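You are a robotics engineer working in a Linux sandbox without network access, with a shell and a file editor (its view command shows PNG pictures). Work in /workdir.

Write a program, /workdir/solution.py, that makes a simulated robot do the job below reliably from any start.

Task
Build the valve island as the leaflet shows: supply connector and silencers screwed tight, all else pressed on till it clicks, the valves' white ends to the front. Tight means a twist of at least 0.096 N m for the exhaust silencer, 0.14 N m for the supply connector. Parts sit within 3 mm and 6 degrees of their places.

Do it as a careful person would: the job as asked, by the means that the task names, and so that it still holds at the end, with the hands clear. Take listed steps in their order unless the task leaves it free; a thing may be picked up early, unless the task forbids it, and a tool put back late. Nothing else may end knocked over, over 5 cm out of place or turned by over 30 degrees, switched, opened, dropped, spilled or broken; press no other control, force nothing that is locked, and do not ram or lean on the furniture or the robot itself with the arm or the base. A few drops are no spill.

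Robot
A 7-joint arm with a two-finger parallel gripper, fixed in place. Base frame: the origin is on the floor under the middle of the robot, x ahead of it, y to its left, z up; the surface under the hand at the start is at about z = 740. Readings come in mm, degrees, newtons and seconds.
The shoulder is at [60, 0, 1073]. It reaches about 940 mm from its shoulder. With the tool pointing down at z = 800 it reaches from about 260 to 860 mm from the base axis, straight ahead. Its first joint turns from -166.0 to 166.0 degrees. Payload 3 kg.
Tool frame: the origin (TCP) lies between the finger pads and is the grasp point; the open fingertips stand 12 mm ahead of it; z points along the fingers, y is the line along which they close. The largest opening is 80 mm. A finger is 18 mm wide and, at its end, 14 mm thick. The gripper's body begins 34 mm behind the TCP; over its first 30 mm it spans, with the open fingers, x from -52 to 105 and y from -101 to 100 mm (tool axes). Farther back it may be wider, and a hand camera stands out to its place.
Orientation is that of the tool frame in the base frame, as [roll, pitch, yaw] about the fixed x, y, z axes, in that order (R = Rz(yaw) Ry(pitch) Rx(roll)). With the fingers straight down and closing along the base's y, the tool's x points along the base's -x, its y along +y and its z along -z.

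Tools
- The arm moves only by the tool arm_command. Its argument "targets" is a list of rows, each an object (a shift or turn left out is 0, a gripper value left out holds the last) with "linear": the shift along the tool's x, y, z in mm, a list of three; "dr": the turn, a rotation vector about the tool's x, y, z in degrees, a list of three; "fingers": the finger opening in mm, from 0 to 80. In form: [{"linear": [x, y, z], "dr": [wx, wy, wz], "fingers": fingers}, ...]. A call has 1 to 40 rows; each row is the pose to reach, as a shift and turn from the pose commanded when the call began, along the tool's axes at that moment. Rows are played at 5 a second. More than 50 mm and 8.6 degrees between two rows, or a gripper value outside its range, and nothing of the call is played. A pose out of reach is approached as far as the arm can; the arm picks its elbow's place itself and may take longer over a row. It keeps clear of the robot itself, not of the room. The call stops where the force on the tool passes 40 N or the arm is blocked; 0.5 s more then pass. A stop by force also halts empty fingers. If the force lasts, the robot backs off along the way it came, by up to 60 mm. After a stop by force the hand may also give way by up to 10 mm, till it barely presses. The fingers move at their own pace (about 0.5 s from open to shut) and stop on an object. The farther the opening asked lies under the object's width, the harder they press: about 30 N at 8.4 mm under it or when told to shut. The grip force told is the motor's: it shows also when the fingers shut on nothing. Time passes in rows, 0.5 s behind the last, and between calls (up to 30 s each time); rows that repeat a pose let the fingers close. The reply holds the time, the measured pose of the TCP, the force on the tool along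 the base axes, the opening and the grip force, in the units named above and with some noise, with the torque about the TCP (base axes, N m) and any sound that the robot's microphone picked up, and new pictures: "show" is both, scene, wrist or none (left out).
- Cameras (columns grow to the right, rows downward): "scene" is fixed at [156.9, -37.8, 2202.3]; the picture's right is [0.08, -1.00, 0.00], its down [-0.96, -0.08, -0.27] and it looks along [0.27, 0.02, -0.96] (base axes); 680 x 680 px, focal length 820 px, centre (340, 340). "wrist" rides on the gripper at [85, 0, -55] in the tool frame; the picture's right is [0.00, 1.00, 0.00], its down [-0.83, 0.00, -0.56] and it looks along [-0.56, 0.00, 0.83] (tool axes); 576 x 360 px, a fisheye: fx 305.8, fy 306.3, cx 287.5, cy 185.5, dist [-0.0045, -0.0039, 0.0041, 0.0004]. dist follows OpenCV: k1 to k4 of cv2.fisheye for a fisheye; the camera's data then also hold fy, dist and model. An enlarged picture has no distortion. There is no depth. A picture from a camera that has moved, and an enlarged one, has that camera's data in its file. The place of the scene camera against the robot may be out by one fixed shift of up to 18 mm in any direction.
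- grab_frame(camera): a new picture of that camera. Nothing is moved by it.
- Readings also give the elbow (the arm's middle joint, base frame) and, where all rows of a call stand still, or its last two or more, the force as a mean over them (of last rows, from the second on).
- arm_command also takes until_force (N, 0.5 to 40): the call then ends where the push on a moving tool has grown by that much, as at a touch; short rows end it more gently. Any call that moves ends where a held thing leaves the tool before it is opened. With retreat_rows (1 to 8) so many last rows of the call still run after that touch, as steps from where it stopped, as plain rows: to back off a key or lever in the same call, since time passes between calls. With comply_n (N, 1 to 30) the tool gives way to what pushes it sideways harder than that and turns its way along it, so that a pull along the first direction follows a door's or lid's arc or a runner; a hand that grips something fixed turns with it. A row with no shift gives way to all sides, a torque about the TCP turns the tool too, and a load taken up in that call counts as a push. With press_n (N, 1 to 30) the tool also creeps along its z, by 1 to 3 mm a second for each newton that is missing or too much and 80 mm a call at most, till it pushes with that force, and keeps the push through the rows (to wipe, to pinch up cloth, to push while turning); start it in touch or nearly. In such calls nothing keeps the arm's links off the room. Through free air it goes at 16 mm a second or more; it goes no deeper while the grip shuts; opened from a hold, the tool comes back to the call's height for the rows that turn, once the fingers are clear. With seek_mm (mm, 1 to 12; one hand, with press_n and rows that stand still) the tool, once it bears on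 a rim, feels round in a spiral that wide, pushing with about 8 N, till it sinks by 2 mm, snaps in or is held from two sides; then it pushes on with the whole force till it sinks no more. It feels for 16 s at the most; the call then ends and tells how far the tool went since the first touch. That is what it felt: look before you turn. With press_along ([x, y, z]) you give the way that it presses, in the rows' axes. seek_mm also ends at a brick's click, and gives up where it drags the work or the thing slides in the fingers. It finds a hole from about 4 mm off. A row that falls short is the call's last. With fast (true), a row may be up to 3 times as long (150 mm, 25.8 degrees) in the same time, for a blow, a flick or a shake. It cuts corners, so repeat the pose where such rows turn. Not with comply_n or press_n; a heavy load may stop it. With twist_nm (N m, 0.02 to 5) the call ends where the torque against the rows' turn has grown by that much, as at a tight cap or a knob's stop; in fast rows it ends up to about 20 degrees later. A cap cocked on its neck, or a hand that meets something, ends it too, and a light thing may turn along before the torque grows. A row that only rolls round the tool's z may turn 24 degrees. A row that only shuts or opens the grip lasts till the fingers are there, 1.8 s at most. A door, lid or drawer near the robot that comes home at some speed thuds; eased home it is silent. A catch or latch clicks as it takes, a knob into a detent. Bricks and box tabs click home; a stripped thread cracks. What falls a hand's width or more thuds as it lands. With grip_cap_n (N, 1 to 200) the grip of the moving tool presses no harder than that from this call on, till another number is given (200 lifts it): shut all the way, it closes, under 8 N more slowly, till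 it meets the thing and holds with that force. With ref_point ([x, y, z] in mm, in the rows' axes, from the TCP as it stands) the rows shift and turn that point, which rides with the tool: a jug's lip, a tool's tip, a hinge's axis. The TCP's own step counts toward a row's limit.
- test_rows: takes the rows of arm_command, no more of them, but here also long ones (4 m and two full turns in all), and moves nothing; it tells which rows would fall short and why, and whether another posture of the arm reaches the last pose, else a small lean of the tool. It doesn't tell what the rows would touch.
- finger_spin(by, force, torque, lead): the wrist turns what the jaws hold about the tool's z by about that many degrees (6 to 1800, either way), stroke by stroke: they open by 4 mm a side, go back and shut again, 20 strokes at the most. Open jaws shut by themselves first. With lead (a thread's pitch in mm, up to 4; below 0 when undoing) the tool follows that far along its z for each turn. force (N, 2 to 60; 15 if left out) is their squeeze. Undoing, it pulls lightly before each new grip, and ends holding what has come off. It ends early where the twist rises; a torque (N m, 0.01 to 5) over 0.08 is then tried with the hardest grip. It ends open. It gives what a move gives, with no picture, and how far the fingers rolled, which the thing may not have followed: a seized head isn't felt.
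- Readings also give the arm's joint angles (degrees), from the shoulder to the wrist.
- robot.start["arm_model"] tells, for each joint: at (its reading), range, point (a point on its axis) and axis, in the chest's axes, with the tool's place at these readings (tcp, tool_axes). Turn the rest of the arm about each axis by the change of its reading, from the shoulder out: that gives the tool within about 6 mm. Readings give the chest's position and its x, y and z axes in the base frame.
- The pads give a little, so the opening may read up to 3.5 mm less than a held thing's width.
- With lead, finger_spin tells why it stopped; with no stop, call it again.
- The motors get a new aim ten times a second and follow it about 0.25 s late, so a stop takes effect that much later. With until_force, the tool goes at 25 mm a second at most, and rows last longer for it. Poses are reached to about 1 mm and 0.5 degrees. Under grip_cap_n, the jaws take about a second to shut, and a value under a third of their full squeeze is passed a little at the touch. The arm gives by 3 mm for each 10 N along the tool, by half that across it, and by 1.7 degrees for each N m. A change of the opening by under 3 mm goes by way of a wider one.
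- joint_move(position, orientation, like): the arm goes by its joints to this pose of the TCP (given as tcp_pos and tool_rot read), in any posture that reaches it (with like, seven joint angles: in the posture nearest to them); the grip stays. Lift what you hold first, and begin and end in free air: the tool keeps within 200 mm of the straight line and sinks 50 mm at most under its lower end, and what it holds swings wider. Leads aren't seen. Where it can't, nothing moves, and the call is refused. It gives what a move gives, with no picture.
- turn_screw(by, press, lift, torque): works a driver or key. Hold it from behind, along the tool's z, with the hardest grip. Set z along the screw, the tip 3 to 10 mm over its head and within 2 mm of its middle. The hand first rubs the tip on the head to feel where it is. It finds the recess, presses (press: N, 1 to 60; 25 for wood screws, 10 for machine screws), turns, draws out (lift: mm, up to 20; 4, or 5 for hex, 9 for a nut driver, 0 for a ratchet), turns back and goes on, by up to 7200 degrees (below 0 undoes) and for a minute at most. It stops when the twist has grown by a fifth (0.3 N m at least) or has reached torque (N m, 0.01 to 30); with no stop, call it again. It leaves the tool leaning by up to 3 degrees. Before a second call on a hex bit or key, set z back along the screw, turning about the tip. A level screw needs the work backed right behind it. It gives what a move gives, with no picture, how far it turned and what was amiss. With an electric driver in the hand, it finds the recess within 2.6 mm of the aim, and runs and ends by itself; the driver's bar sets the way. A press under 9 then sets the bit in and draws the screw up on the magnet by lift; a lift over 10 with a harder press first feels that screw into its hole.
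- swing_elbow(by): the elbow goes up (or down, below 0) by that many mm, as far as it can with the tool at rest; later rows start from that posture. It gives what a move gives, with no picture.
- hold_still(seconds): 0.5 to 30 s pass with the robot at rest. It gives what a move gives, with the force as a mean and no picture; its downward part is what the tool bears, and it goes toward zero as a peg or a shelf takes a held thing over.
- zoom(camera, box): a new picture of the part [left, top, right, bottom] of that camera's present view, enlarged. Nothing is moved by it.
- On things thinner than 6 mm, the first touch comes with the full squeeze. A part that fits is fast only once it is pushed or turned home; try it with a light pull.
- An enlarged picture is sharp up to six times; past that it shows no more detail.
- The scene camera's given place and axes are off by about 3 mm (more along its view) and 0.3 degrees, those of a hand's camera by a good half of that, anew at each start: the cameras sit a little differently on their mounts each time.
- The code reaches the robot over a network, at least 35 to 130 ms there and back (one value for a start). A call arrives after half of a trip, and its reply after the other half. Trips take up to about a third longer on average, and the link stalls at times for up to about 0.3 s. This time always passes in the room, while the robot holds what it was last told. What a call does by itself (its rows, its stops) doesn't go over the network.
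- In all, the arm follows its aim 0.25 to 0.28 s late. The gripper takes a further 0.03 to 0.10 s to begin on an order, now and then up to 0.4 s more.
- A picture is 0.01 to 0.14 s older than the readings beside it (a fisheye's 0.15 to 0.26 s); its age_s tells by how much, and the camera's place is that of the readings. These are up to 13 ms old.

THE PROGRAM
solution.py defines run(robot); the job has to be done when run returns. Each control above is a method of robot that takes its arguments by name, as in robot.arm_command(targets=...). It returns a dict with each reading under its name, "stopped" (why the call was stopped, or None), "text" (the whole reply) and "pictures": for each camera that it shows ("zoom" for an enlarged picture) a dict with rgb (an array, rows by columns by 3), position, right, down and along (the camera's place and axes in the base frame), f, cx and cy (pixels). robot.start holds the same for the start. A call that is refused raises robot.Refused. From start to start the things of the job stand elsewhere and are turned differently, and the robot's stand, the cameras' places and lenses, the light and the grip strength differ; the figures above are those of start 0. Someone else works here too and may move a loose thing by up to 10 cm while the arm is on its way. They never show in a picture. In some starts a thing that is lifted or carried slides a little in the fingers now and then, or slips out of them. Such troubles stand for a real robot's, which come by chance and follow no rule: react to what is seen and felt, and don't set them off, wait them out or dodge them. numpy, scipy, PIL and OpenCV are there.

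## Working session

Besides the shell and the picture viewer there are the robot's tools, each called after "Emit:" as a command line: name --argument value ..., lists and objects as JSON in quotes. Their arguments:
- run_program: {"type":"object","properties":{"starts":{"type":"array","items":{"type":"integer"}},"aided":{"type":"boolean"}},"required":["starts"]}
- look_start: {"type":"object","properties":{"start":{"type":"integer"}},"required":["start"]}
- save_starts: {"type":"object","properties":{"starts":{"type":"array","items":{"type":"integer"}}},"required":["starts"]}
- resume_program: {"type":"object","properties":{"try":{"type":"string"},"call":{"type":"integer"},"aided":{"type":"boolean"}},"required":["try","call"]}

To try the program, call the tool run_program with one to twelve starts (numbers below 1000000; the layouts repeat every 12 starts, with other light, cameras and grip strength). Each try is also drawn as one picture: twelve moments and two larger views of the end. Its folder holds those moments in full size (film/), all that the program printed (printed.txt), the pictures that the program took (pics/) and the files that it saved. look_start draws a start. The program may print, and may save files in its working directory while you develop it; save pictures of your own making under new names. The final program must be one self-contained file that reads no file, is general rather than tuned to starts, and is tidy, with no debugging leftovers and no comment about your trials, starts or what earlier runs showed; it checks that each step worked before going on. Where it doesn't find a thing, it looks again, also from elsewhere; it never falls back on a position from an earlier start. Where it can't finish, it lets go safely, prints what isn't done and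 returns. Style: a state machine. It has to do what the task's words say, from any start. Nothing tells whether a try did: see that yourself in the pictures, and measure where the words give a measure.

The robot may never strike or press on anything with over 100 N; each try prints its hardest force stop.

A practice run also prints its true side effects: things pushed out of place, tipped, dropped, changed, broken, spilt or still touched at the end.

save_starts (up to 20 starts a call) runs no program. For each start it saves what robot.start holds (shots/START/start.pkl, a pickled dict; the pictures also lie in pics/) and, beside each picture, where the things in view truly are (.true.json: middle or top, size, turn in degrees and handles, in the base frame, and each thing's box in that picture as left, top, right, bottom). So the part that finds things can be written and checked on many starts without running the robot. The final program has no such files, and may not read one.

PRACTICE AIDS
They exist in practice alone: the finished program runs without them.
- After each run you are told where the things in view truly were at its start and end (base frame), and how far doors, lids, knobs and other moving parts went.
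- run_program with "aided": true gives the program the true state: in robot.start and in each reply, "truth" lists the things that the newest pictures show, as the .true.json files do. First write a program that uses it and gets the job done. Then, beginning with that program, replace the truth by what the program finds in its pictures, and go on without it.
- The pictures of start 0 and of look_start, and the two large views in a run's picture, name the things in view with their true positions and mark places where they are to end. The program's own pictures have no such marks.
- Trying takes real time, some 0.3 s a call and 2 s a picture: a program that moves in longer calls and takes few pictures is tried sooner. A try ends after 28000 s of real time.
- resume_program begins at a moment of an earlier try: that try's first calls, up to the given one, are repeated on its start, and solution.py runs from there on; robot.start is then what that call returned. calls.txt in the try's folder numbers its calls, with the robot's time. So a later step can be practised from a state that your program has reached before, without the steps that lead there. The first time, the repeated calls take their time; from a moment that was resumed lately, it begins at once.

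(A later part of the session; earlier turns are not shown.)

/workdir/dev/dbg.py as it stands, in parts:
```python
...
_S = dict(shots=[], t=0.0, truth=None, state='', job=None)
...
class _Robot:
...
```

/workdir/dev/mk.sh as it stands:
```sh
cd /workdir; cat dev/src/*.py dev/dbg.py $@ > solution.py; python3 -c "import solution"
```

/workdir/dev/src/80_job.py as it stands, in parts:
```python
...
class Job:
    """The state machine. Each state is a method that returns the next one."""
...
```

Emit:
run_program --starts '[124,125,126,127,128,129,130,131,132,133,134,135]'

```text
start 124: the program ran to its end; ended at 1195 s after 502 calls; force stops 0; side effects: none; picture: runs/031_start124/film.png
truly, at the start (base frame, mm): double valve middle [569.0, 340.0, 764.0], turned -90.0 degrees; single valve middle [569.0, 382.0, 761.0], turned 90.0 degrees; blanking cover middle [498.0, 209.0, 749.0], turned 27.0 degrees; single valve middle [562.0, 207.0, 763.0], turned -16.0 degrees; double valve middle [562.0, 274.0, 764.0], turned 73.0 degrees; solenoid coil middle [377.0, 33.0, 757.0], turned -55.0 degrees; hose fitting middle [675.0, -233.0, 755.0], turned -179.0 degrees; solenoid coil middle [433.0, 306.0, 757.0], turned 60.0 degrees; hose fitting middle [675.0, -98.0, 755.0], turned -179.0 degrees; solenoid coil middle [756.0, 159.0, 757.0], turned 131.0 degrees; hose fitting middle [453.0, 14.0, 755.0], turned -56.0 degrees; solenoid coil middle [695.0, 358.0, 757.0], turned -105.0 degrees; hose fitting middle [386.0, -174.0, 755.0], turned -88.0 degrees; exhaust silencer middle [613.0, -238.0, 771.0], turned -90.0 degrees; exhaust silencer middle [613.0, -298.0, 771.0], turned -90.0 degrees; supply connector middle [735.0, -400.0, 760.0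], turned -43.0 degrees
truly, at the end (base frame, mm): double valve middle [586.0, -78.0, 789.0], turned -90.0 degrees; single valve middle [586.0, -44.0, 786.0], turned -90.0 degrees; blanking cover middle [586.0, -10.0, 779.0], turned -90.0 degrees; single valve middle [586.0, 24.0, 786.0], turned -90.0 degrees; double valve middle [586.0, 58.0, 789.0], turned -90.0 degrees; solenoid coil middle [626.0, 24.0, 787.0], turned -90.0 degrees; hose fitting middle [545.0, -78.0, 776.0], turned -179.0 degrees; solenoid coil middle [626.0, -44.0, 787.0], turned 90.0 degrees; hose fitting middle [545.0, 24.0, 776.0], turned -179.0 degrees; solenoid coil middle [626.0, 58.0, 787.0], turned 90.0 degrees; hose fitting middle [545.0, 58.0, 776.0], turned -71.0 degrees; solenoid coil middle [626.0, -78.0, 787.0], turned -90.0 degrees; hose fitting middle [545.0, -44.0, 776.0], turned -87.0 degrees; exhaust silencer middle [616.0, -132.0, 784.0], turned -87.0 degrees; exhaust silencer middle [558.0, -132.0, 784.0], turned -86.0 degrees; supply connector middle [586.0, 112.0, 780.0], turned -4.0 degrees
A part came loose: pressing the solenoid coil on station 2 again.
A part came loose: pressing the solenoid coil on station 1 again.
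A part came loose: pressing the solenoid coil on station 5 again.
A part came loose: pressing the solenoid coil on station 4 again.
The valve island is built.

start 125: the program ran to its end; ended at 1205 s after 555 calls; force stops 0; side effects: none; picture: runs/031_start125/film.png
truly, at the start (base frame, mm): double valve middle [569.0, 290.0, 764.0], turned -90.0 degrees; single valve middle [571.0, 391.0, 756.0], turned 77.0 degrees; blanking cover middle [750.0, 244.0, 749.0], turned -137.0 degrees; single valve middle [569.0, 206.0, 761.0], turned -90.0 degrees; double valve middle [586.0, 251.0, 764.0], turned -108.0 degrees; solenoid coil middle [465.0, 256.0, 757.0], turned -120.0 degrees; hose fitting middle [526.0, -500.0, 755.0], turned 176.0 degrees; solenoid coil middle [482.0, -12.0, 757.0], turned 3.0 degrees; hose fitting middle [456.0, -85.0, 755.0], turned 166.0 degrees; solenoid coil middle [697.0, 88.0, 757.0], turned -90.0 degrees; solenoid coil middle [599.0, 157.0, 762.0], turned -90.0 degrees; hose fitting middle [704.0, -384.0, 755.0], turned 33.0 degrees; exhaust silencer middle [617.0, -297.0, 771.0], turned -94.0 degrees; exhaust silencer middle [612.0, -357.0, 771.0], turned -94.0 degrees; supply connector middle [608.0, -417.0, 768.0], turned -94.0 degrees; fittings tray middle [586.0, -355.0, 749.0], turned -94.0 degrees
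truly, at the end (base frame, mm): double valve middle [586.0, -128.0, 789.0], turned -90.0 degrees; single valve middle [586.0, -94.0, 786.0], turned -90.0 degrees; blanking cover middle [586.0, -60.0, 779.0], turned -90.0 degrees; single valve middle [586.0, -26.0, 786.0], turned -90.0 degrees; double valve middle [586.0, 8.0, 789.0], turned -90.0 degrees; solenoid coil middle [626.0, -128.0, 787.0], turned -90.0 degrees; hose fitting middle [545.0, -128.0, 776.0], turned -155.0 degrees; solenoid coil middle [626.0, -26.0, 787.0], turned -90.0 degrees; hose fitting middle [545.0, 8.0, 776.0], turned 168.0 degrees; solenoid coil middle [626.0, 8.0, 787.0], turned -90.0 degrees; hose fitting middle [545.0, -26.0, 776.0], turned -148.0 degrees; solenoid coil middle [626.0, -94.0, 787.0], turned -90.0 degrees; hose fitting middle [545.0, -94.0, 776.0], turned 51.0 degrees; exhaust silencer middle [616.0, -182.0, 784.0], turned -88.0 degrees; exhaust silencer middle [558.0, -182.0, 784.0], turned -76.0 degrees; supply connector middle [586.0, 62.0, 780.0], turned -6.0 degrees
The blanking cover fell from the fingers: looking for it.
A part came loose: pressing the solenoid coil on station 2 again.
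A part came loose: pressing the hose fitting on station 2 again.
A part came loose: pressing the hose fitting on station 1 again.
The valve island is built.

start 126: the program ran to its end; ended at 1230 s after 515 calls; force stops 0; side effects: none; picture: runs/031_start126/film.png
truly, at the start (base frame, mm): double valve middle [197.0, 678.0, 764.0], turned -45.0 degrees; single valve middle [117.0, 783.0, 756.0], turned 26.0 degrees; blanking cover middle [104.0, 516.0, 749.0], turned -146.0 degrees; single valve middle [257.0, 619.0, 761.0], turned -45.0 degrees; double valve middle [227.0, 648.0, 764.0], turned 135.0 degrees; solenoid coil middle [323.0, 441.0, 757.0], turned 149.0 degrees; hose fitting middle [664.0, 454.0, 755.0], turned 17.0 degrees; solenoid coil middle [543.0, 557.0, 757.0], turned -69.0 degrees; hose fitting middle [372.0, 380.0, 755.0], turned 149.0 degrees; solenoid coil middle [255.0, 489.0, 757.0], turned 45.0 degrees; hose fitting middle [531.0, 51.0, 755.0], turned -66.0 degrees; solenoid coil middle [502.0, 615.0, 757.0], turned 86.0 degrees; hose fitting middle [506.0, 298.0, 755.0], turned -174.0 degrees; exhaust silencer middle [641.0, 317.0, 771.0], turned -42.0 degrees; exhaust silencer middle [686.0, 277.0, 771.0], turned -42.0 degrees; supply connector middle [791.0, 108.0, 760.0], turned 33.0 degrees
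truly, at the end (base frame, mm): double valve middle [505.0, 395.0, 789.0], turned -45.0 degrees; single valve middle [481.0, 419.0, 786.0], turned -45.0 degrees; blanking cover middle [457.0, 443.0, 779.0], turned -45.0 degrees; single valve middle [433.0, 467.0, 786.0], turned -45.0 degrees; double valve middle [409.0, 491.0, 789.0], turned -45.0 degrees; solenoid coil middle [509.0, 447.0, 787.0], turned 135.0 degrees; hose fitting middle [452.0, 390.0, 776.0], turned 3.0 degrees; solenoid coil middle [437.0, 519.0, 787.0], turned -45.0 degrees; hose fitting middle [380.0, 462.0, 776.0], turned 119.0 degrees; solenoid coil middle [533.0, 423.0, 787.0], turned -45.0 degrees; hose fitting middle [476.0, 366.0, 776.0], turned -51.0 degrees; solenoid coil middle [461.0, 495.0, 787.0], turned 135.0 degrees; hose fitting middle [404.0, 438.0, 776.0], turned 172.0 degrees; exhaust silencer middle [564.0, 378.0, 784.0], turned -37.0 degrees; exhaust silencer middle [523.0, 337.0, 784.0], turned -47.0 degrees; supply connector middle [371.0, 529.0, 780.0], turned 104.0 degrees
The double valve fell from the fingers: looking for it.
A part came loose: pressing the solenoid coil on station 5 again.
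A part came loose: pressing the solenoid coil on station 4 again.
The valve island is built.

start 127: the program ran to its end; ended at 1200 s after 577 calls; force stops 0; side effects: none; picture: runs/031_start127/film.png
truly, at the start (base frame, mm): double valve middle [237.0, 685.0, 764.0], turned -48.0 degrees; single valve middle [209.0, 717.0, 761.0], turned 132.0 degrees; blanking cover middle [334.0, 673.0, 754.0], turned -162.0 degrees; single valve middle [402.0, 400.0, 756.0], turned -31.0 degrees; double valve middle [265.0, 654.0, 764.0], turned 132.0 degrees; solenoid coil middle [330.0, 827.0, 757.0], turned 69.0 degrees; hose fitting middle [825.0, 78.0, 755.0], turned 19.0 degrees; solenoid coil middle [171.0, 489.0, 757.0], turned -134.0 degrees; hose fitting middle [437.0, 440.0, 755.0], turned 51.0 degrees; solenoid coil middle [482.0, 643.0, 757.0], turned 107.0 degrees; hose fitting middle [790.0, 258.0, 755.0], turned -174.0 degrees; solenoid coil middle [242.0, 488.0, 757.0], turned 150.0 degrees; hose fitting middle [682.0, 448.0, 755.0], turned 163.0 degrees; exhaust silencer middle [658.0, 262.0, 771.0], turned -47.0 degrees; exhaust silencer middle [699.0, 218.0, 771.0], turned -47.0 degrees; supply connector middle [787.0, 55.0, 752.0], turned -176.0 degrees
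truly, at the end (base frame, mm): double valve middle [575.0, 395.0, 789.0], turned -45.0 degrees; single valve middle [551.0, 419.0, 786.0], turned -45.0 degrees; blanking cover middle [527.0, 443.0, 779.0], turned -45.0 degrees; single valve middle [503.0, 467.0, 786.0], turned -45.0 degrees; double valve middle [479.0, 491.0, 789.0], turned -45.0 degrees; solenoid coil middle [604.0, 423.0, 787.0], turned 134.0 degrees; hose fitting middle [546.0, 366.0, 776.0], turned 34.0 degrees; solenoid coil middle [580.0, 447.0, 787.0], turned 135.0 degrees; hose fitting middle [450.0, 462.0, 776.0], turned 52.0 degrees; solenoid coil middle [507.0, 519.0, 787.0], turned 135.0 degrees; hose fitting middle [522.0, 390.0, 776.0], turned -172.0 degrees; solenoid coil middle [532.0, 495.0, 787.0], turned 135.0 degrees; hose fitting middle [474.0, 438.0, 776.0], turned 146.0 degrees; exhaust silencer middle [635.0, 378.0, 784.0], turned -43.0 degrees; exhaust silencer middle [594.0, 337.0, 784.0], turned -44.0 degrees; supply connector middle [441.0, 529.0, 780.0], turned -44.0 degrees
A part came loose: pressing the solenoid coil on station 2 again.
A part came loose: pressing the solenoid coil on station 1 again.
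A part came loose: pressing the solenoid coil on station 5 again.
A part came loose: pressing the solenoid coil on station 4 again.
A part came loose: pressing the hose fitting on station 5 again.
A part came loose: pressing the hose fitting on station 4 again.
The valve island is built.

start 128: the program ran to its end; ended at 1524 s after 725 calls; force stops 0; side effects: none; picture: runs/031_start128/film.png
truly, at the start (base frame, mm): double valve middle [196.0, 545.0, 764.0], turned -77.0 degrees; single valve middle [194.0, 592.0, 763.0], turned -10.0 degrees; blanking cover middle [628.0, 441.0, 749.0], turned -175.0 degrees; single valve middle [231.0, 438.0, 761.0], turned 41.0 degrees; double valve middle [205.0, 504.0, 764.0], turned 103.0 degrees; solenoid coil middle [63.0, 577.0, 757.0], turned 105.0 degrees; hose fitting middle [672.0, 106.0, 755.0], turned -119.0 degrees; solenoid coil middle [167.0, 678.0, 757.0], turned -170.0 degrees; hose fitting middle [719.0, 104.0, 755.0], turned -80.0 degrees; solenoid coil middle [529.0, 562.0, 757.0], turned -120.0 degrees; hose fitting middle [461.0, 128.0, 755.0], turned 45.0 degrees; solenoid coil middle [395.0, 330.0, 757.0], turned 28.0 degrees; hose fitting middle [565.0, 203.0, 755.0], turned 6.0 degrees; exhaust silencer middle [717.0, 324.0, 771.0], turned -44.0 degrees; exhaust silencer middle [760.0, 283.0, 771.0], turned -44.0 degrees; supply connector middle [803.0, 241.0, 768.0], turned -44.0 degrees
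truly, at the end (base frame, mm): double valve middle [540.0, 359.0, 789.0], turned -45.0 degrees; single valve middle [468.0, 431.0, 786.0], turned -45.0 degrees; blanking cover middle [492.0, 407.0, 779.0], turned -45.0 degrees; single valve middle [516.0, 383.0, 786.0], turned -45.0 degrees; double valve middle [444.0, 455.0, 789.0], turned -45.0 degrees; solenoid coil middle [569.0, 387.0, 787.0], turned -45.0 degrees; hose fitting middle [487.0, 354.0, 776.0], turned -104.0 degrees; solenoid coil middle [544.0, 412.0, 787.0], turned 135.0 degrees; hose fitting middle [511.0, 330.0, 776.0], turned -64.0 degrees; solenoid coil middle [472.0, 484.0, 787.0], turned 135.0 degrees; hose fitting middle [439.0, 402.0, 776.0], turned 58.0 degrees; solenoid coil middle [496.0, 460.0, 787.0], turned -45.0 degrees; hose fitting middle [415.0, 426.0, 776.0], turned 6.0 degrees; exhaust silencer middle [600.0, 342.0, 784.0], turned -42.0 degrees; exhaust silencer middle [559.0, 301.0, 784.0], turned 164.0 degrees; supply connector middle [406.0, 494.0, 780.0], turned -16.0 degrees
The blanking cover fell from the fingers: looking for it.
The blanking cover fell from the fingers: looking for it.
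The double valve fell from the fingers: looking for it.
A part came loose: pressing the solenoid coil on station 5 again.
A part came loose: pressing the solenoid coil on station 4 again.
A part came loose: pressing the hose fitting on station 5 again.
A part came loose: pressing the hose fitting on station 4 again.
The valve island is built.

start 129: the program ran to its end; ended at 1066 s after 477 calls; force stops 0; side effects: none; picture: runs/031_start129/film.png
truly, at the start (base frame, mm): double valve middle [350.0, 681.0, 764.0], turned -61.0 degrees; single valve middle [188.0, 699.0, 756.0], turned -127.0 degrees; blanking cover middle [432.0, 660.0, 754.0], turned 86.0 degrees; single valve middle [391.0, 608.0, 761.0], turned -61.0 degrees; double valve middle [371.0, 644.0, 764.0], turned 119.0 degrees; solenoid coil middle [479.0, 365.0, 757.0], turned 82.0 degrees; hose fitting middle [721.0, 340.0, 755.0], turned 105.0 degrees; solenoid coil middle [402.0, 394.0, 757.0], turned -168.0 degrees; hose fitting middle [559.0, 559.0, 755.0], turned 93.0 degrees; solenoid coil middle [318.0, 466.0, 757.0], turned -71.0 degrees; hose fitting middle [720.0, 428.0, 755.0], turned 140.0 degrees; solenoid coil middle [680.0, 478.0, 757.0], turned -78.0 degrees; hose fitting middle [804.0, 329.0, 755.0], turned 106.0 degrees; exhaust silencer middle [646.0, 252.0, 762.0], turned 85.0 degrees; exhaust silencer middle [746.0, 147.0, 771.0], turned -69.0 degrees; supply connector middle [852.0, 32.0, 752.0], turned -23.0 degrees
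truly, at the end (base frame, mm): double valve middle [611.0, 359.0, 789.0], turned -45.0 degrees; single valve middle [587.0, 383.0, 786.0], turned -45.0 degrees; blanking cover middle [563.0, 407.0, 779.0], turned -45.0 degrees; single valve middle [539.0, 431.0, 786.0], turned -45.0 degrees; double valve middle [515.0, 455.0, 789.0], turned -45.0 degrees; solenoid coil middle [543.0, 484.0, 787.0], turned 135.0 degrees; hose fitting middle [558.0, 354.0, 776.0], turned 150.0 degrees; solenoid coil middle [615.0, 412.0, 787.0], turned 134.0 degrees; hose fitting middle [486.0, 426.0, 776.0], turned 64.0 degrees; solenoid coil middle [639.0, 387.0, 787.0], turned -45.0 degrees; hose fitting middle [510.0, 402.0, 776.0], turned 6.0 degrees; solenoid coil middle [567.0, 460.0, 787.0], turned -45.0 degrees; hose fitting middle [582.0, 330.0, 776.0], turned 105.0 degrees; exhaust silencer middle [670.0, 342.0, 784.0], turned 16.0 degrees; exhaust silencer middle [629.0, 301.0, 784.0], turned -63.0 degrees; supply connector middle [477.0, 494.0, 780.0], turned -16.0 degrees
The valve island is built.

start 130: the program ran to its end; ended at 1121 s after 523 calls; force stops 0; side effects: none; picture: runs/031_start130/film.png
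truly, at the start (base frame, mm): double valve middle [233.0, 713.0, 764.0], turned -45.0 degrees; single valve middle [203.0, 743.0, 761.0], turned 135.0 degrees; blanking cover middle [336.0, 560.0, 752.0], turned -31.0 degrees; single valve middle [292.0, 654.0, 761.0], turned -45.0 degrees; double valve middle [262.0, 684.0, 764.0], turned 135.0 degrees; solenoid coil middle [542.0, 574.0, 757.0], turned -139.0 degrees; hose fitting middle [436.0, 398.0, 755.0], turned 30.0 degrees; solenoid coil middle [369.0, 773.0, 757.0], turned -93.0 degrees; hose fitting middle [595.0, 219.0, 755.0], turned 172.0 degrees; solenoid coil middle [481.0, 697.0, 757.0], turned -65.0 degrees; hose fitting middle [572.0, 171.0, 755.0], turned -118.0 degrees; solenoid coil middle [193.0, 572.0, 757.0], turned 59.0 degrees; hose fitting middle [741.0, 394.0, 755.0], turned 41.0 degrees; exhaust silencer middle [683.0, 357.0, 771.0], turned -45.0 degrees; exhaust silencer middle [725.0, 314.0, 771.0], turned -45.0 degrees; supply connector middle [635.0, 166.0, 760.0], turned 53.0 degrees
truly, at the end (base frame, mm): double valve middle [540.0, 430.0, 789.0], turned -45.0 degrees; single valve middle [516.0, 454.0, 786.0], turned -45.0 degrees; blanking cover middle [492.0, 478.0, 779.0], turned -45.0 degrees; single valve middle [468.0, 502.0, 786.0], turned -45.0 degrees; double valve middle [444.0, 526.0, 789.0], turned -45.0 degrees; solenoid coil middle [472.0, 554.0, 787.0], turned 134.0 degrees; hose fitting middle [415.0, 497.0, 776.0], turned 2.0 degrees; solenoid coil middle [544.0, 482.0, 787.0], turned 135.0 degrees; hose fitting middle [439.0, 473.0, 776.0], turned 171.0 degrees; solenoid coil middle [496.0, 530.0, 787.0], turned -46.0 degrees; hose fitting middle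 [511.0, 401.0, 776.0], turned -120.0 degrees; solenoid coil middle [569.0, 458.0, 787.0], turned -45.0 degrees; hose fitting middle [487.0, 425.0, 776.0], turned 40.0 degrees; exhaust silencer middle [600.0, 413.0, 784.0], turned -180.0 degrees; exhaust silencer middle [559.0, 372.0, 784.0], turned -37.0 degrees; supply connector middle [406.0, 564.0, 780.0], turned 106.0 degrees
A part came loose: pressing the solenoid coil on station 5 again.
A part came loose: pressing the solenoid coil on station 4 again.
The valve island is built.

start 131: the program ran to its end; ended at 1116 s after 532 calls; force stops 0; side effects: none; picture: runs/031_start131/film.png
truly, at the start (base frame, mm): double valve middle [120.0, 667.0, 764.0], turned -18.0 degrees; single valve middle [80.0, 680.0, 761.0], turned 162.0 degrees; blanking cover middle [459.0, 609.0, 749.0], turned -2.0 degrees; single valve middle [248.0, 632.0, 761.0], turned -48.0 degrees; double valve middle [151.0, 639.0, 766.0], turned 166.0 degrees; solenoid coil middle [272.0, 802.0, 757.0], turned -170.0 degrees; hose fitting middle [525.0, 288.0, 755.0], turned 105.0 degrees; solenoid coil middle [431.0, 672.0, 757.0], turned -14.0 degrees; hose fitting middle [461.0, 290.0, 755.0], turned -108.0 degrees; solenoid coil middle [281.0, 462.0, 757.0], turned -74.0 degrees; hose fitting middle [525.0, 545.0, 755.0], turned -92.0 degrees; solenoid coil middle [394.0, 339.0, 757.0], turned 126.0 degrees; hose fitting middle [281.0, 334.0, 755.0], turned 47.0 degrees; exhaust silencer middle [634.0, 450.0, 762.0], turned -36.0 degrees; exhaust silencer middle [700.0, 291.0, 771.0], turned -47.0 degrees; supply connector middle [741.0, 247.0, 768.0], turned -47.0 degrees
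truly, at the end (base frame, mm): double valve middle [470.0, 430.0, 789.0], turned -45.0 degrees; single valve middle [445.0, 454.0, 786.0], turned -45.0 degrees; blanking cover middle [421.0, 478.0, 779.0], turned -45.0 degrees; single valve middle [397.0, 502.0, 786.0], turned -46.0 degrees; double valve middle [373.0, 526.0, 789.0], turned -45.0 degrees; solenoid coil middle [498.0, 458.0, 787.0], turned 134.0 degrees; hose fitting middle [441.0, 401.0, 776.0], turned 92.0 degrees; solenoid coil middle [402.0, 554.0, 787.0], turned -45.0 degrees; hose fitting middle [416.0, 425.0, 776.0], turned -124.0 degrees; solenoid coil middle [426.0, 530.0, 787.0], turned -45.0 degrees; hose fitting middle [368.0, 473.0, 776.0], turned -93.0 degrees; solenoid coil middle [474.0, 482.0, 787.0], turned 135.0 degrees; hose fitting middle [344.0, 497.0, 776.0], turned 17.0 degrees; exhaust silencer middle [529.0, 413.0, 784.0], turned -172.0 degrees; exhaust silencer middle [488.0, 372.0, 784.0], turned -11.0 degrees; supply connector middle [335.0, 564.0, 780.0], turned -21.0 degrees
A part came loose: pressing the solenoid coil on station 2 again.
A part came loose: pressing the solenoid coil on station 2 again.
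A part came loose: pressing the solenoid coil on station 1 again.
A part came loose: pressing the hose fitting on station 2 again.
A part came loose: pressing the hose fitting on station 1 again.
The valve island is built.

start 132: the program ran to its end; ended at 1166 s after 519 calls; force stops 0; side effects: none; picture: runs/031_start132/film.png
truly, at the start (base frame, mm): double valve middle [569.0, 340.0, 764.0], turned -90.0 degrees; single valve middle [569.0, 382.0, 761.0], turned 90.0 degrees; blanking cover middle [635.0, 501.0, 749.0], turned -101.0 degrees; single valve middle [569.0, 256.0, 761.0], turned -90.0 degrees; double valve middle [569.0, 298.0, 764.0], turned 90.0 degrees; solenoid coil middle [790.0, 355.0, 757.0], turned -60.0 degrees; hose fitting middle [735.0, -387.0, 755.0], turned 63.0 degrees; solenoid coil middle [514.0, 96.0, 757.0], turned 28.0 degrees; hose fitting middle [706.0, -323.0, 755.0], turned -131.0 degrees; solenoid coil middle [477.0, 160.0, 757.0], turned -6.0 degrees; hose fitting middle [736.0, -262.0, 755.0], turned -33.0 degrees; solenoid coil middle [484.0, -84.0, 757.0], turned -1.0 degrees; hose fitting middle [686.0, -31.0, 755.0], turned 142.0 degrees; exhaust silencer middle [555.0, -221.0, 771.0], turned -70.0 degrees; exhaust silencer middle [576.0, -277.0, 771.0], turned -70.0 degrees; supply connector middle [611.0, -485.0, 760.0], turned -3.0 degrees
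truly, at the end (base frame, mm): double valve middle [586.0, -78.0, 789.0], turned -90.0 degrees; single valve middle [586.0, -44.0, 786.0], turned -90.0 degrees; blanking cover middle [586.0, -10.0, 779.0], turned -90.0 degrees; single valve middle [586.0, 24.0, 786.0], turned -91.0 degrees; double valve middle [586.0, 58.0, 789.0], turned -90.0 degrees; solenoid coil middle [626.0, -78.0, 787.0], turned -90.0 degrees; hose fitting middle [545.0, -78.0, 776.0], turned 65.0 degrees; solenoid coil middle [626.0, 58.0, 787.0], turned -90.0 degrees; hose fitting middle [545.0, -44.0, 776.0], turned -130.0 degrees; solenoid coil middle [626.0, -44.0, 787.0], turned -90.0 degrees; hose fitting middle [545.0, 24.0, 776.0], turned -34.0 degrees; solenoid coil middle [626.0, 24.0, 787.0], turned -90.0 degrees; hose fitting middle [545.0, 58.0, 776.0], turned 142.0 degrees; exhaust silencer middle [616.0, -132.0, 784.0], turned 140.0 degrees; exhaust silencer middle [558.0, -132.0, 784.0], turned -57.0 degrees; supply connector middle [586.0, 112.0, 780.0], turned 63.0 degrees
A part came loose: pressing the solenoid coil on station 5 again.
A part came loose: pressing the solenoid coil on station 4 again.
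A part came loose: pressing the solenoid coil on station 4 again.
A part came loose: pressing the hose fitting on station 5 again.
A part came loose: pressing the hose fitting on station 4 again.
The valve island is built.

start 133: the program ran to its end; ended at 1145 s after 520 calls; force stops 0; side effects: none; picture: runs/031_start133/film.png
truly, at the start (base frame, mm): double valve middle [608.0, 427.0, 764.0], turned -89.0 degrees; single valve middle [589.0, 484.0, 763.0], turned 148.0 degrees; blanking cover middle [457.0, 296.0, 749.0], turned 47.0 degrees; single valve middle [621.0, 310.0, 761.0], turned -98.0 degrees; double valve middle [609.0, 385.0, 764.0], turned 91.0 degrees; solenoid coil middle [715.0, 169.0, 757.0], turned 63.0 degrees; hose fitting middle [501.0, -111.0, 755.0], turned 112.0 degrees; solenoid coil middle [347.0, 58.0, 757.0], turned -118.0 degrees; hose fitting middle [498.0, 47.0, 755.0], turned -146.0 degrees; solenoid coil middle [327.0, 291.0, 757.0], turned 36.0 degrees; hose fitting middle [512.0, -176.0, 755.0], turned 109.0 degrees; solenoid coil middle [705.0, 84.0, 757.0], turned -127.0 degrees; hose fitting middle [602.0, -397.0, 755.0], turned -48.0 degrees; exhaust silencer middle [598.0, -120.0, 767.0], turned 142.0 degrees; exhaust silencer middle [613.0, -248.0, 771.0], turned -90.0 degrees; supply connector middle [613.0, -308.0, 768.0], turned -90.0 degrees
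truly, at the end (base frame, mm): double valve middle [586.0, -28.0, 789.0], turned -90.0 degrees; single valve middle [586.0, 6.0, 786.0], turned -90.0 degrees; blanking cover middle [586.0, 40.0, 779.0], turned -90.0 degrees; single valve middle [586.0, 74.0, 786.0], turned -90.0 degrees; double valve middle [586.0, 108.0, 789.0], turned -90.0 degrees; solenoid coil middle [626.0, 74.0, 787.0], turned 90.0 degrees; hose fitting middle [545.0, 74.0, 776.0], turned 111.0 degrees; solenoid coil middle [626.0, 6.0, 787.0], turned -90.0 degrees; hose fitting middle [545.0, 108.0, 776.0], turned -163.0 degrees; solenoid coil middle [626.0, -28.0, 787.0], turned 89.0 degrees; hose fitting middle [545.0, 6.0, 776.0], turned 106.0 degrees; solenoid coil middle [626.0, 108.0, 787.0], turned 90.0 degrees; hose fitting middle [545.0, -28.0, 776.0], turned -33.0 degrees; exhaust silencer middle [616.0, -82.0, 784.0], turned 50.0 degrees; exhaust silencer middle [558.0, -82.0, 784.0], turned -90.0 degrees; supply connector middle [586.0, 162.0, 780.0], turned -61.0 degrees
The solenoid coil fell from the fingers: looking for it.
The valve island is built.

start 134: the program ran to its end; ended at 1077 s after 489 calls; force stops 0; side effects: none; picture: runs/031_start134/film.png
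truly, at the start (base frame, mm): double valve middle [226.0, 767.0, 764.0], turned 168.0 degrees; single valve middle [60.0, 772.0, 756.0], turned -81.0 degrees; blanking cover middle [387.0, 633.0, 749.0], turned -35.0 degrees; single valve middle [301.0, 680.0, 761.0], turned -47.0 degrees; double valve middle [273.0, 711.0, 764.0], turned 133.0 degrees; solenoid coil middle [149.0, 704.0, 757.0], turned 133.0 degrees; hose fitting middle [572.0, 211.0, 755.0], turned 98.0 degrees; solenoid coil middle [218.0, 608.0, 757.0], turned -55.0 degrees; hose fitting middle [785.0, 339.0, 755.0], turned -100.0 degrees; solenoid coil middle [510.0, 578.0, 757.0], turned -28.0 degrees; hose fitting middle [668.0, 435.0, 755.0], turned -164.0 degrees; solenoid coil middle [414.0, 364.0, 757.0], turned 142.0 degrees; hose fitting middle [849.0, 257.0, 755.0], turned 56.0 degrees; exhaust silencer middle [672.0, 336.0, 771.0], turned -45.0 degrees; exhaust silencer middle [715.0, 293.0, 771.0], turned -45.0 degrees; supply connector middle [757.0, 251.0, 768.0], turned -45.0 degrees
truly, at the end (base frame, mm): double valve middle [540.0, 430.0, 789.0], turned -46.0 degrees; single valve middle [516.0, 454.0, 786.0], turned -45.0 degrees; blanking cover middle [492.0, 478.0, 779.0], turned -45.0 degrees; single valve middle [468.0, 502.0, 786.0], turned -45.0 degrees; double valve middle [444.0, 526.0, 789.0], turned -45.0 degrees; solenoid coil middle [569.0, 458.0, 787.0], turned 135.0 degrees; hose fitting middle [439.0, 473.0, 776.0], turned 99.0 degrees; solenoid coil middle [544.0, 482.0, 787.0], turned -45.0 degrees; hose fitting middle [487.0, 425.0, 776.0], turned -84.0 degrees; solenoid coil middle [472.0, 554.0, 787.0], turned -45.0 degrees; hose fitting middle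 [415.0, 497.0, 776.0], turned -163.0 degrees; solenoid coil middle [496.0, 530.0, 787.0], turned 135.0 degrees; hose fitting middle [511.0, 401.0, 776.0], turned 84.0 degrees; exhaust silencer middle [600.0, 413.0, 784.0], turned -172.0 degrees; exhaust silencer middle [559.0, 372.0, 784.0], turned -40.0 degrees; supply connector middle [406.0, 564.0, 780.0], turned -20.0 degrees
A part came loose: pressing the solenoid coil on station 2 again.
A part came loose: pressing the solenoid coil on station 1 again.
A part came loose: pressing the solenoid coil on station 5 again.
The valve island is built.

start 135: the program ran to its end; ended at 1200 s after 576 calls; force stops 0; side effects: none; picture: runs/031_start135/film.png
truly, at the start (base frame, mm): double valve middle [249.0, 707.0, 764.0], turned -45.0 degrees; single valve middle [208.0, 746.0, 761.0], turned 135.0 degrees; blanking cover middle [289.0, 483.0, 749.0], turned 145.0 degrees; single valve middle [308.0, 647.0, 761.0], turned -45.0 degrees; double valve middle [278.0, 677.0, 764.0], turned 135.0 degrees; solenoid coil middle [604.0, 608.0, 757.0], turned 34.0 degrees; hose fitting middle [639.0, 182.0, 755.0], turned 75.0 degrees; solenoid coil middle [532.0, 651.0, 757.0], turned -174.0 degrees; hose fitting middle [770.0, 334.0, 755.0], turned -156.0 degrees; solenoid coil middle [355.0, 334.0, 757.0], turned -61.0 degrees; hose fitting middle [434.0, 373.0, 755.0], turned 31.0 degrees; solenoid coil middle [464.0, 627.0, 757.0], turned 24.0 degrees; hose fitting middle [775.0, 59.0, 755.0], turned -59.0 degrees; exhaust silencer middle [708.0, 301.0, 771.0], turned -45.0 degrees; exhaust silencer middle [750.0, 258.0, 771.0], turned -45.0 degrees; supply connector middle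 [793.0, 216.0, 768.0], turned -45.0 degrees
truly, at the end (base frame, mm): double valve middle [575.0, 395.0, 789.0], turned -45.0 degrees; single valve middle [551.0, 419.0, 786.0], turned -46.0 degrees; blanking cover middle [527.0, 443.0, 779.0], turned -45.0 degrees; single valve middle [503.0, 467.0, 786.0], turned -45.0 degrees; double valve middle [479.0, 491.0, 789.0], turned -45.0 degrees; solenoid coil middle [532.0, 495.0, 787.0], turned -45.0 degrees; hose fitting middle [474.0, 438.0, 776.0], turned 88.0 degrees; solenoid coil middle [580.0, 447.0, 787.0], turned 135.0 degrees; hose fitting middle [522.0, 390.0, 776.0], turned -152.0 degrees; solenoid coil middle [604.0, 423.0, 787.0], turned -45.0 degrees; hose fitting middle [450.0, 462.0, 776.0], turned 15.0 degrees; solenoid coil middle [507.0, 519.0, 787.0], turned -45.0 degrees; hose fitting middle [546.0, 366.0, 776.0], turned -42.0 degrees; exhaust silencer middle [635.0, 378.0, 784.0], turned -41.0 degrees; exhaust silencer middle [594.0, 337.0, 784.0], turned 177.0 degrees; supply connector middle [441.0, 529.0, 780.0], turned -23.0 degrees
The single valve fell from the fingers: looking for it.
A part came loose: pressing the solenoid coil on station 2 again.
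A part came loose: pressing the solenoid coil on station 5 again.
A part came loose: pressing the solenoid coil on station 4 again.
The valve island is built.
```

```bash
cd /workdir; cp solution.py dev/final_031.py; cp -r dev/src dev/src_bak5; python3 - <<'E'
import cv2,numpy as np,glob
T=[]
for s in range(124,136):
    f=sorted(glob.glob(f'runs/031_start{s}/pics/*.png')+glob.glob(f'runs/031_start{s}/pics/*.jpg'))[-1]
    im=cv2.imread(f); h,w=im.shape[:2]
    c=im[int(h*.5-w*.13):int(h*.5+w*.13),int(w*.27):int(w*.73)]
    c=cv2.resize(c,(520,294),interpolation=cv2.INTER_CUBIC); cv2.putText(c,str(s),(6,22),0,.7,(0,255,255),2); T.append(c)
cv2.imwrite('v/end031.png',np.vstack([np.hstack(T[i:i+3]) for i in range(0,12,3)])); print(f,im.shape)
E
```

```text
runs/031_start135/pics/622_zoom.png (576, 576, 3)
```

View /workdir/v/end031.png

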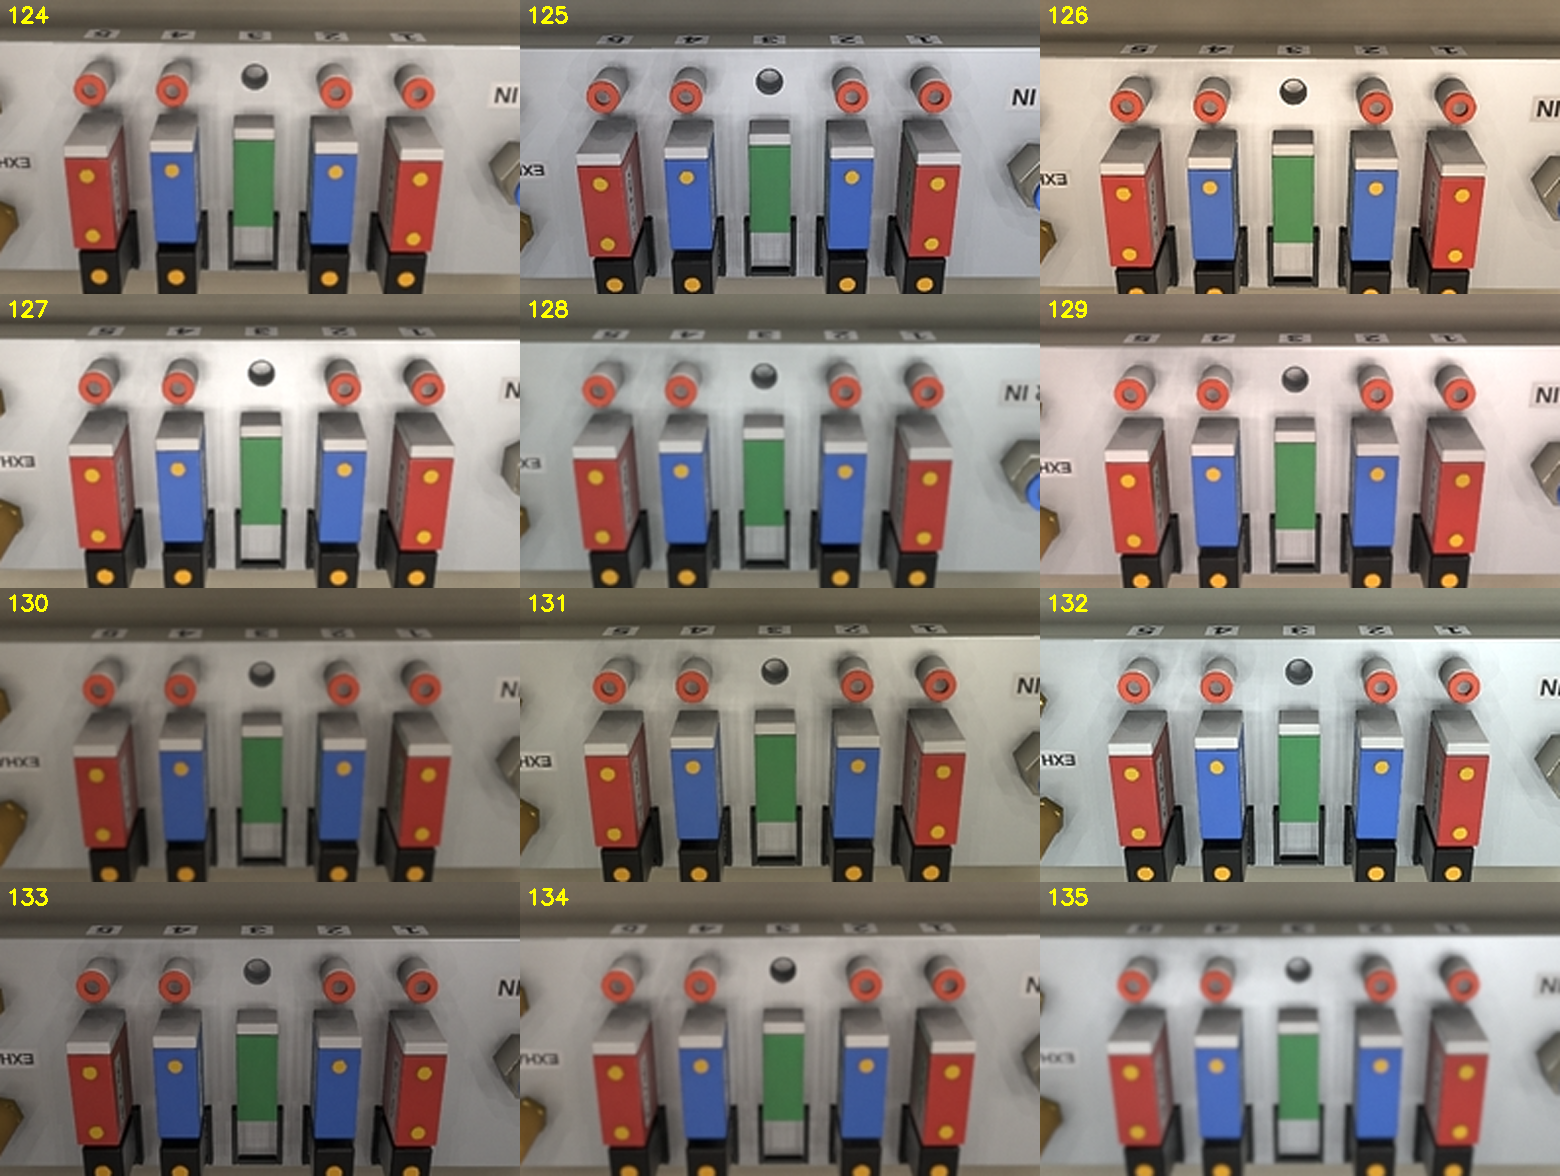

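```bash
cd /workdir; cat > dev/e21.py <<'E'

def run(robot):
    j = Job(_Robot(robot)); _S['job'] = j
    Job.PATIENCE, Job.TRIES = 1100, 6
    j.inspect = lambda: None
    j.steps = j.steps[:2]
    tg = j.tighten; seen = set()
    def tighten():
        r = tg(); first = j.step not in seen; seen.add(j.step)
        return j.unscrew if first else r
    j.tighten = tighten
    try: j.run()
    finally: print('\n' * 3 + ' ' * 2400 + 'end')
E
sh dev/mk.sh dev/e21.py
```

```text
(no output)
```

Emit:
run_program --starts '[3,12]' --aided true

```text
start 3: the program ran to its end; ended at 985 s after 169 calls; force stops 0; side effects: none; picture: runs/032_start3/film.png
truly, at the start (base frame, mm): double valve middle [249.0, 706.0, 764.0], turned -45.0 degrees; single valve middle [208.0, 746.0, 761.0], turned 135.0 degrees; blanking cover middle [289.0, 483.0, 749.0], turned 145.0 degrees; single valve middle [308.0, 647.0, 761.0], turned -45.0 degrees; double valve middle [279.0, 677.0, 764.0], turned 135.0 degrees; solenoid coil middle [604.0, 608.0, 757.0], turned 34.0 degrees; hose fitting middle [639.0, 182.0, 755.0], turned 75.0 degrees; solenoid coil middle [532.0, 651.0, 757.0], turned -174.0 degrees; hose fitting middle [770.0, 333.0, 755.0], turned -156.0 degrees; solenoid coil middle [355.0, 334.0, 757.0], turned -61.0 degrees; hose fitting middle [434.0, 373.0, 755.0], turned 31.0 degrees; solenoid coil middle [464.0, 627.0, 757.0], turned 24.0 degrees; hose fitting middle [775.0, 58.0, 755.0], turned -59.0 degrees; exhaust silencer middle [708.0, 301.0, 771.0], turned -45.0 degrees; exhaust silencer middle [750.0, 258.0, 771.0], turned -45.0 degrees; supply connector middle [793.0, 216.0, 768.0], turned -45.0 degrees
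truly, at the end (base frame, mm): double valve middle [249.0, 706.0, 764.0], turned -45.0 degrees; single valve middle [208.0, 746.0, 761.0], turned 135.0 degrees; blanking cover middle [289.0, 483.0, 749.0], turned 145.0 degrees; single valve middle [308.0, 647.0, 761.0], turned -45.0 degrees; double valve middle [279.0, 677.0, 764.0], turned 135.0 degrees; solenoid coil middle [604.0, 608.0, 757.0], turned 34.0 degrees; hose fitting middle [639.0, 182.0, 755.0], turned 75.0 degrees; solenoid coil middle [532.0, 651.0, 757.0], turned -174.0 degrees; hose fitting middle [770.0, 333.0, 755.0], turned -156.0 degrees; hose fitting middle [434.0, 373.0, 755.0], turned 31.0 degrees; solenoid coil middle [464.0, 627.0, 757.0], turned 24.0 degrees; hose fitting middle [775.0, 58.0, 755.0], turned -59.0 degrees; exhaust silencer middle [635.0, 378.0, 784.0], turned 107.0 degrees; exhaust silencer middle [750.0, 258.0, 771.0], turned -45.0 degrees; supply connector middle [441.0, 529.0, 780.0], turned -43.0 degrees; fittings tray middle [732.0, 240.0, 749.0], turned -45.0 degrees
ep (0.1s #38) done True err[-0.0, -0.7, -0.2] dyaw 0.0 tilt 0.0/0
The valve island is built.



                                                                                                                                                                                                                                                                                                                                                                                                                                                                                                                                                                                                                                                                                                                                                                                                                                                                                                                                                                                                                                                                                                                                                                                                                                                              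                                                                                                                                                                                                                                                                                                                                                                                                                                                                                                                                                                                                                                                                                                                                                                                                                                                                                                                                                                                                                                                                                                                                                                                                                                  end

start 12: the program ran to its end; ended at 1008 s after 169 calls; force stops 0; side effects: none; picture: runs/032_start12/film.png
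truly, at the start (base frame, mm): double valve middle [569.0, 340.0, 764.0], turned -90.0 degrees; single valve middle [569.0, 382.0, 761.0], turned 90.0 degrees; blanking cover middle [635.0, 501.0, 749.0], turned -101.0 degrees; single valve middle [569.0, 256.0, 761.0], turned -90.0 degrees; double valve middle [569.0, 298.0, 764.0], turned 90.0 degrees; solenoid coil middle [790.0, 355.0, 757.0], turned -60.0 degrees; hose fitting middle [735.0, -387.0, 755.0], turned 63.0 degrees; solenoid coil middle [514.0, 96.0, 757.0], turned 28.0 degrees; hose fitting middle [706.0, -323.0, 755.0], turned -131.0 degrees; solenoid coil middle [477.0, 160.0, 757.0], turned -6.0 degrees; hose fitting middle [736.0, -262.0, 755.0], turned -33.0 degrees; solenoid coil middle [484.0, -84.0, 757.0], turned -1.0 degrees; hose fitting middle [686.0, -31.0, 755.0], turned 142.0 degrees; exhaust silencer middle [555.0, -221.0, 771.0], turned -70.0 degrees; exhaust silencer middle [576.0, -277.0, 771.0], turned -70.0 degrees; supply connector middle [611.0, -485.0, 760.0], turned -3.0 degrees
truly, at the end (base frame, mm): double valve middle [569.0, 340.0, 764.0], turned -90.0 degrees; single valve middle [569.0, 382.0, 761.0], turned 90.0 degrees; blanking cover middle [635.0, 501.0, 749.0], turned -101.0 degrees; single valve middle [569.0, 256.0, 761.0], turned -90.0 degrees; double valve middle [569.0, 298.0, 764.0], turned 90.0 degrees; solenoid coil middle [790.0, 355.0, 757.0], turned -60.0 degrees; hose fitting middle [735.0, -387.0, 755.0], turned 63.0 degrees; solenoid coil middle [514.0, 96.0, 757.0], turned 28.0 degrees; hose fitting middle [706.0, -323.0, 755.0], turned -131.0 degrees; solenoid coil middle [477.0, 160.0, 757.0], turned -6.0 degrees; hose fitting middle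 [736.0, -262.0, 755.0], turned -33.0 degrees; solenoid coil middle [484.0, -84.0, 757.0], turned -1.0 degrees; hose fitting middle [686.0, -31.0, 755.0], turned 142.0 degrees; exhaust silencer middle [616.0, -132.0, 784.0], turned 118.0 degrees; exhaust silencer middle [576.0, -277.0, 771.0], turned -70.0 degrees; supply connector middle [586.0, 112.0, 780.0], turned -157.0 degrees
step (0.1s #38) done True err[0.3, 0.1, -0.3] dyaw 0.0 tilt 0.0/0
The valve island is built.



                                                                                                                                                                                                                                                                                                                                                                                                                                                                                                                                                                                                                                                                                                                                                                                                                                                                                                                                                                                                                                                                                                                                                                                                                                                                                                                                                                                                                                                                                                                                                                                                                                                                                                                                                                                                                                                                                                                                                                                              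                                                                                                                                                                                                                                                                                                                                                                                                                                                                                                  end
```

```bash
cd /workdir; cp dev/final_031.py solution.py; md5sum solution.py; for s in 3 12; do echo "#### $s"; grep -v "^ *$" runs/032_start$s/printed.txt | sed -n 7,200p | grep -v "sink ->\|line_up\|follow_slide\|feel_hold\|carry ->\|until_force\|choose_grip\|} |  |" | cut -c1-150; done
```

```text
0b77b8693e47ae97dc4d5ddc5eddc68f  solution.py
#### 3
    46 next_step -> examine (0.0s #14) === supply connector the supply port try 1 J[43.0, 38.0, 9.0, 105.0, -9.0, 38.0, 13.0]
    73 pick -> carry (0.1s #18) 
   205    > fing {'by': 360, 'force': 15, 'torque': 0.2, 'lead': 1.5} | the twist at the wrist rose to the torque asked for |  | p [441.3, 529.2, 786.
   205 screw -> tighten (0.1s #19) 
   220    > fing {'by': 180, 'force': 60, 'torque': 0.25, 'lead': 1.5} | the twist at the wrist rose to the torque asked for |  | p [440.9, 527.8, 783
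   223 tighten -> confirm (0.0s #19) 
   337    > fing {'by': -900, 'force': 60, 'torque': 0.6000000000000001, 'lead': -1.5} | it has come off its thread and is still held |  | p [441.6, 5
   342 unscrew -> search (0.1s #19) 
   355 search -> next_step (0.9s #21) 
   355 next_step -> examine (0.0s #21) === supply connector the supply port try 2 J[35.0, 29.0, 23.0, 98.0, -21.0, 69.0, -28.0]
   370 pick -> screw (0.1s #25) 
   498    > fing {'by': 360, 'force': 15, 'torque': 0.2, 'lead': 1.5} | the twist at the wrist rose to the torque asked for |  | p [441.1, 529.1, 789.
   498 screw -> tighten (0.1s #25) 
   513    > fing {'by': 180, 'force': 60, 'torque': 0.25, 'lead': 1.5} | the twist at the wrist rose to the torque asked for |  | p [441.0, 527.7, 783
   516 tighten -> confirm (0.0s #25) 
   517 confirm -> next_step (0.1s #26) done True err[0.1, -0.5, 0.3] dyaw 0.0 tilt 0.0/0
   517 next_step -> examine (0.0s #26) === exhaust silencer the rear exhaust port try 1 J[41.0, 38.0, 14.0, 104.0, -14.0, 40.0, -14.0]
   532 pick -> carry (0.1s #30) 
   662    > fing {'by': 360, 'force': 15, 'torque': 0.14, 'lead': 1.5} | the twist at the wrist rose to the torque asked for |  | p [634.9, 377.6, 795
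   662 screw -> tighten (0.1s #31) 
   677    > fing {'by': 180, 'force': 60, 'torque': 0.17500000000000002, 'lead': 1.5} | the twist at the wrist rose to the torque asked for |  | p [63
   680 tighten -> confirm (0.0s #31) 
   813    > fing {'by': -900, 'force': 60, 'torque': 0.42000000000000004, 'lead': -1.5} | it has come off its thread and is still held |  | p [634.9, 
   818 unscrew -> search (0.1s #31) 
   830 search -> next_step (0.3s #33) 
   830 next_step -> examine (0.0s #33) === exhaust silencer the rear exhaust port try 2 J[22.0, 34.0, 15.0, 87.0, -18.0, 72.0, -31.0]
   845 pick -> screw (0.1s #37) 
   966    > fing {'by': 360, 'force': 15, 'torque': 0.14, 'lead': 1.5} | the twist at the wrist rose to the torque asked for |  | p [634.9, 377.5, 793
   966 screw -> tighten (0.1s #37) 
   981    > fing {'by': 180, 'force': 60, 'torque': 0.17500000000000002, 'lead': 1.5} | the twist at the wrist rose to the torque asked for |  | p [63
   983 tighten -> confirm (0.0s #37) 
   985 confirm -> next_step (0.1s #38) done True err[-0.0, -0.7, -0.2] dyaw 0.0 tilt 0.0/0
The valve island is built.
                                                                                                                                                      
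#### 12
    47 next_step -> examine (0.0s #14) === supply connector the supply port try 1 J[16.0, 24.0, -6.0, 131.0, 6.0, 25.0, 5.0]
    73 pick -> carry (0.1s #18) 
   213    > fing {'by': 360, 'force': 15, 'torque': 0.2, 'lead': 1.5} | the twist at the wrist rose to the torque asked for |  | p [585.9, 111.8, 791.
   213 screw -> tighten (0.1s #19) 
   228    > fing {'by': 180, 'force': 60, 'torque': 0.25, 'lead': 1.5} | the twist at the wrist rose to the torque asked for |  | p [586.2, 112.0, 783
   230 tighten -> confirm (0.0s #19) 
   363    > fing {'by': -900, 'force': 60, 'torque': 0.6000000000000001, 'lead': -1.5} | it has come off its thread and is still held |  | p [585.6, 1
   368 unscrew -> search (0.1s #19) 
   381 search -> next_step (1.0s #21) 
   381 next_step -> examine (0.0s #21) === supply connector the supply port try 2 J[-11.0, 10.0, 23.0, 125.0, -15.0, 59.0, -30.0]
   398 pick -> screw (0.2s #25) 
   528    > fing {'by': 360, 'force': 15, 'torque': 0.2, 'lead': 1.5} | the twist at the wrist rose to the torque asked for |  | p [586.2, 112.3, 790.
   528 screw -> tighten (0.1s #25) 
   542    > fing {'by': 180, 'force': 60, 'torque': 0.25, 'lead': 1.5} | the twist at the wrist rose to the torque asked for |  | p [586.2, 112.2, 783
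   545 tighten -> confirm (0.0s #25) 
   546 confirm -> next_step (0.1s #26) done True err[0.0, 0.0, 0.2] dyaw 0.0 tilt 0.0/0
   546 next_step -> examine (0.0s #26) === exhaust silencer the rear exhaust port try 1 J[5.0, 22.0, 6.0, 129.0, -4.0, 29.0, -7.0]
   562 pick -> carry (0.1s #30) 
   689    > fing {'by': 360, 'force': 15, 'torque': 0.14, 'lead': 1.5} | the twist at the wrist rose to the torque asked for |  | p [616.1, -131.8, 79
   689 screw -> tighten (0.1s #31) 
   703    > fing {'by': 180, 'force': 60, 'torque': 0.17500000000000002, 'lead': 1.5} | the twist at the wrist rose to the torque asked for |  | p [61
   706 tighten -> confirm (0.0s #31) 
   837    > fing {'by': -900, 'force': 60, 'torque': 0.42000000000000004, 'lead': -1.5} | it has come off its thread and is still held |  | p [615.8, 
   842 unscrew -> search (0.1s #31) 
   855 search -> next_step (0.8s #33) 
   855 next_step -> examine (0.0s #33) === exhaust silencer the rear exhaust port try 2 J[-28.0, 15.0, 15.0, 117.0, -15.0, 61.0, -30.0]
   870 pick -> screw (0.1s #37) 
   989    > fing {'by': 360, 'force': 15, 'torque': 0.14, 'lead': 1.5} | the twist at the wrist rose to the torque asked for |  | p [616.4, -131.7, 79
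   989 screw -> tighten (0.1s #37) 
  1004    > fing {'by': 180, 'force': 60, 'torque': 0.17500000000000002, 'lead': 1.5} | the twist at the wrist rose to the torque asked for |  | p [61
  1007 tighten -> confirm (0.0s #37) 
  1008 confirm -> next_step (0.1s #38) done True err[0.3, 0.1, -0.3] dyaw 0.0 tilt 0.0/0
The valve island is built.
                                                                                                                                                      
```

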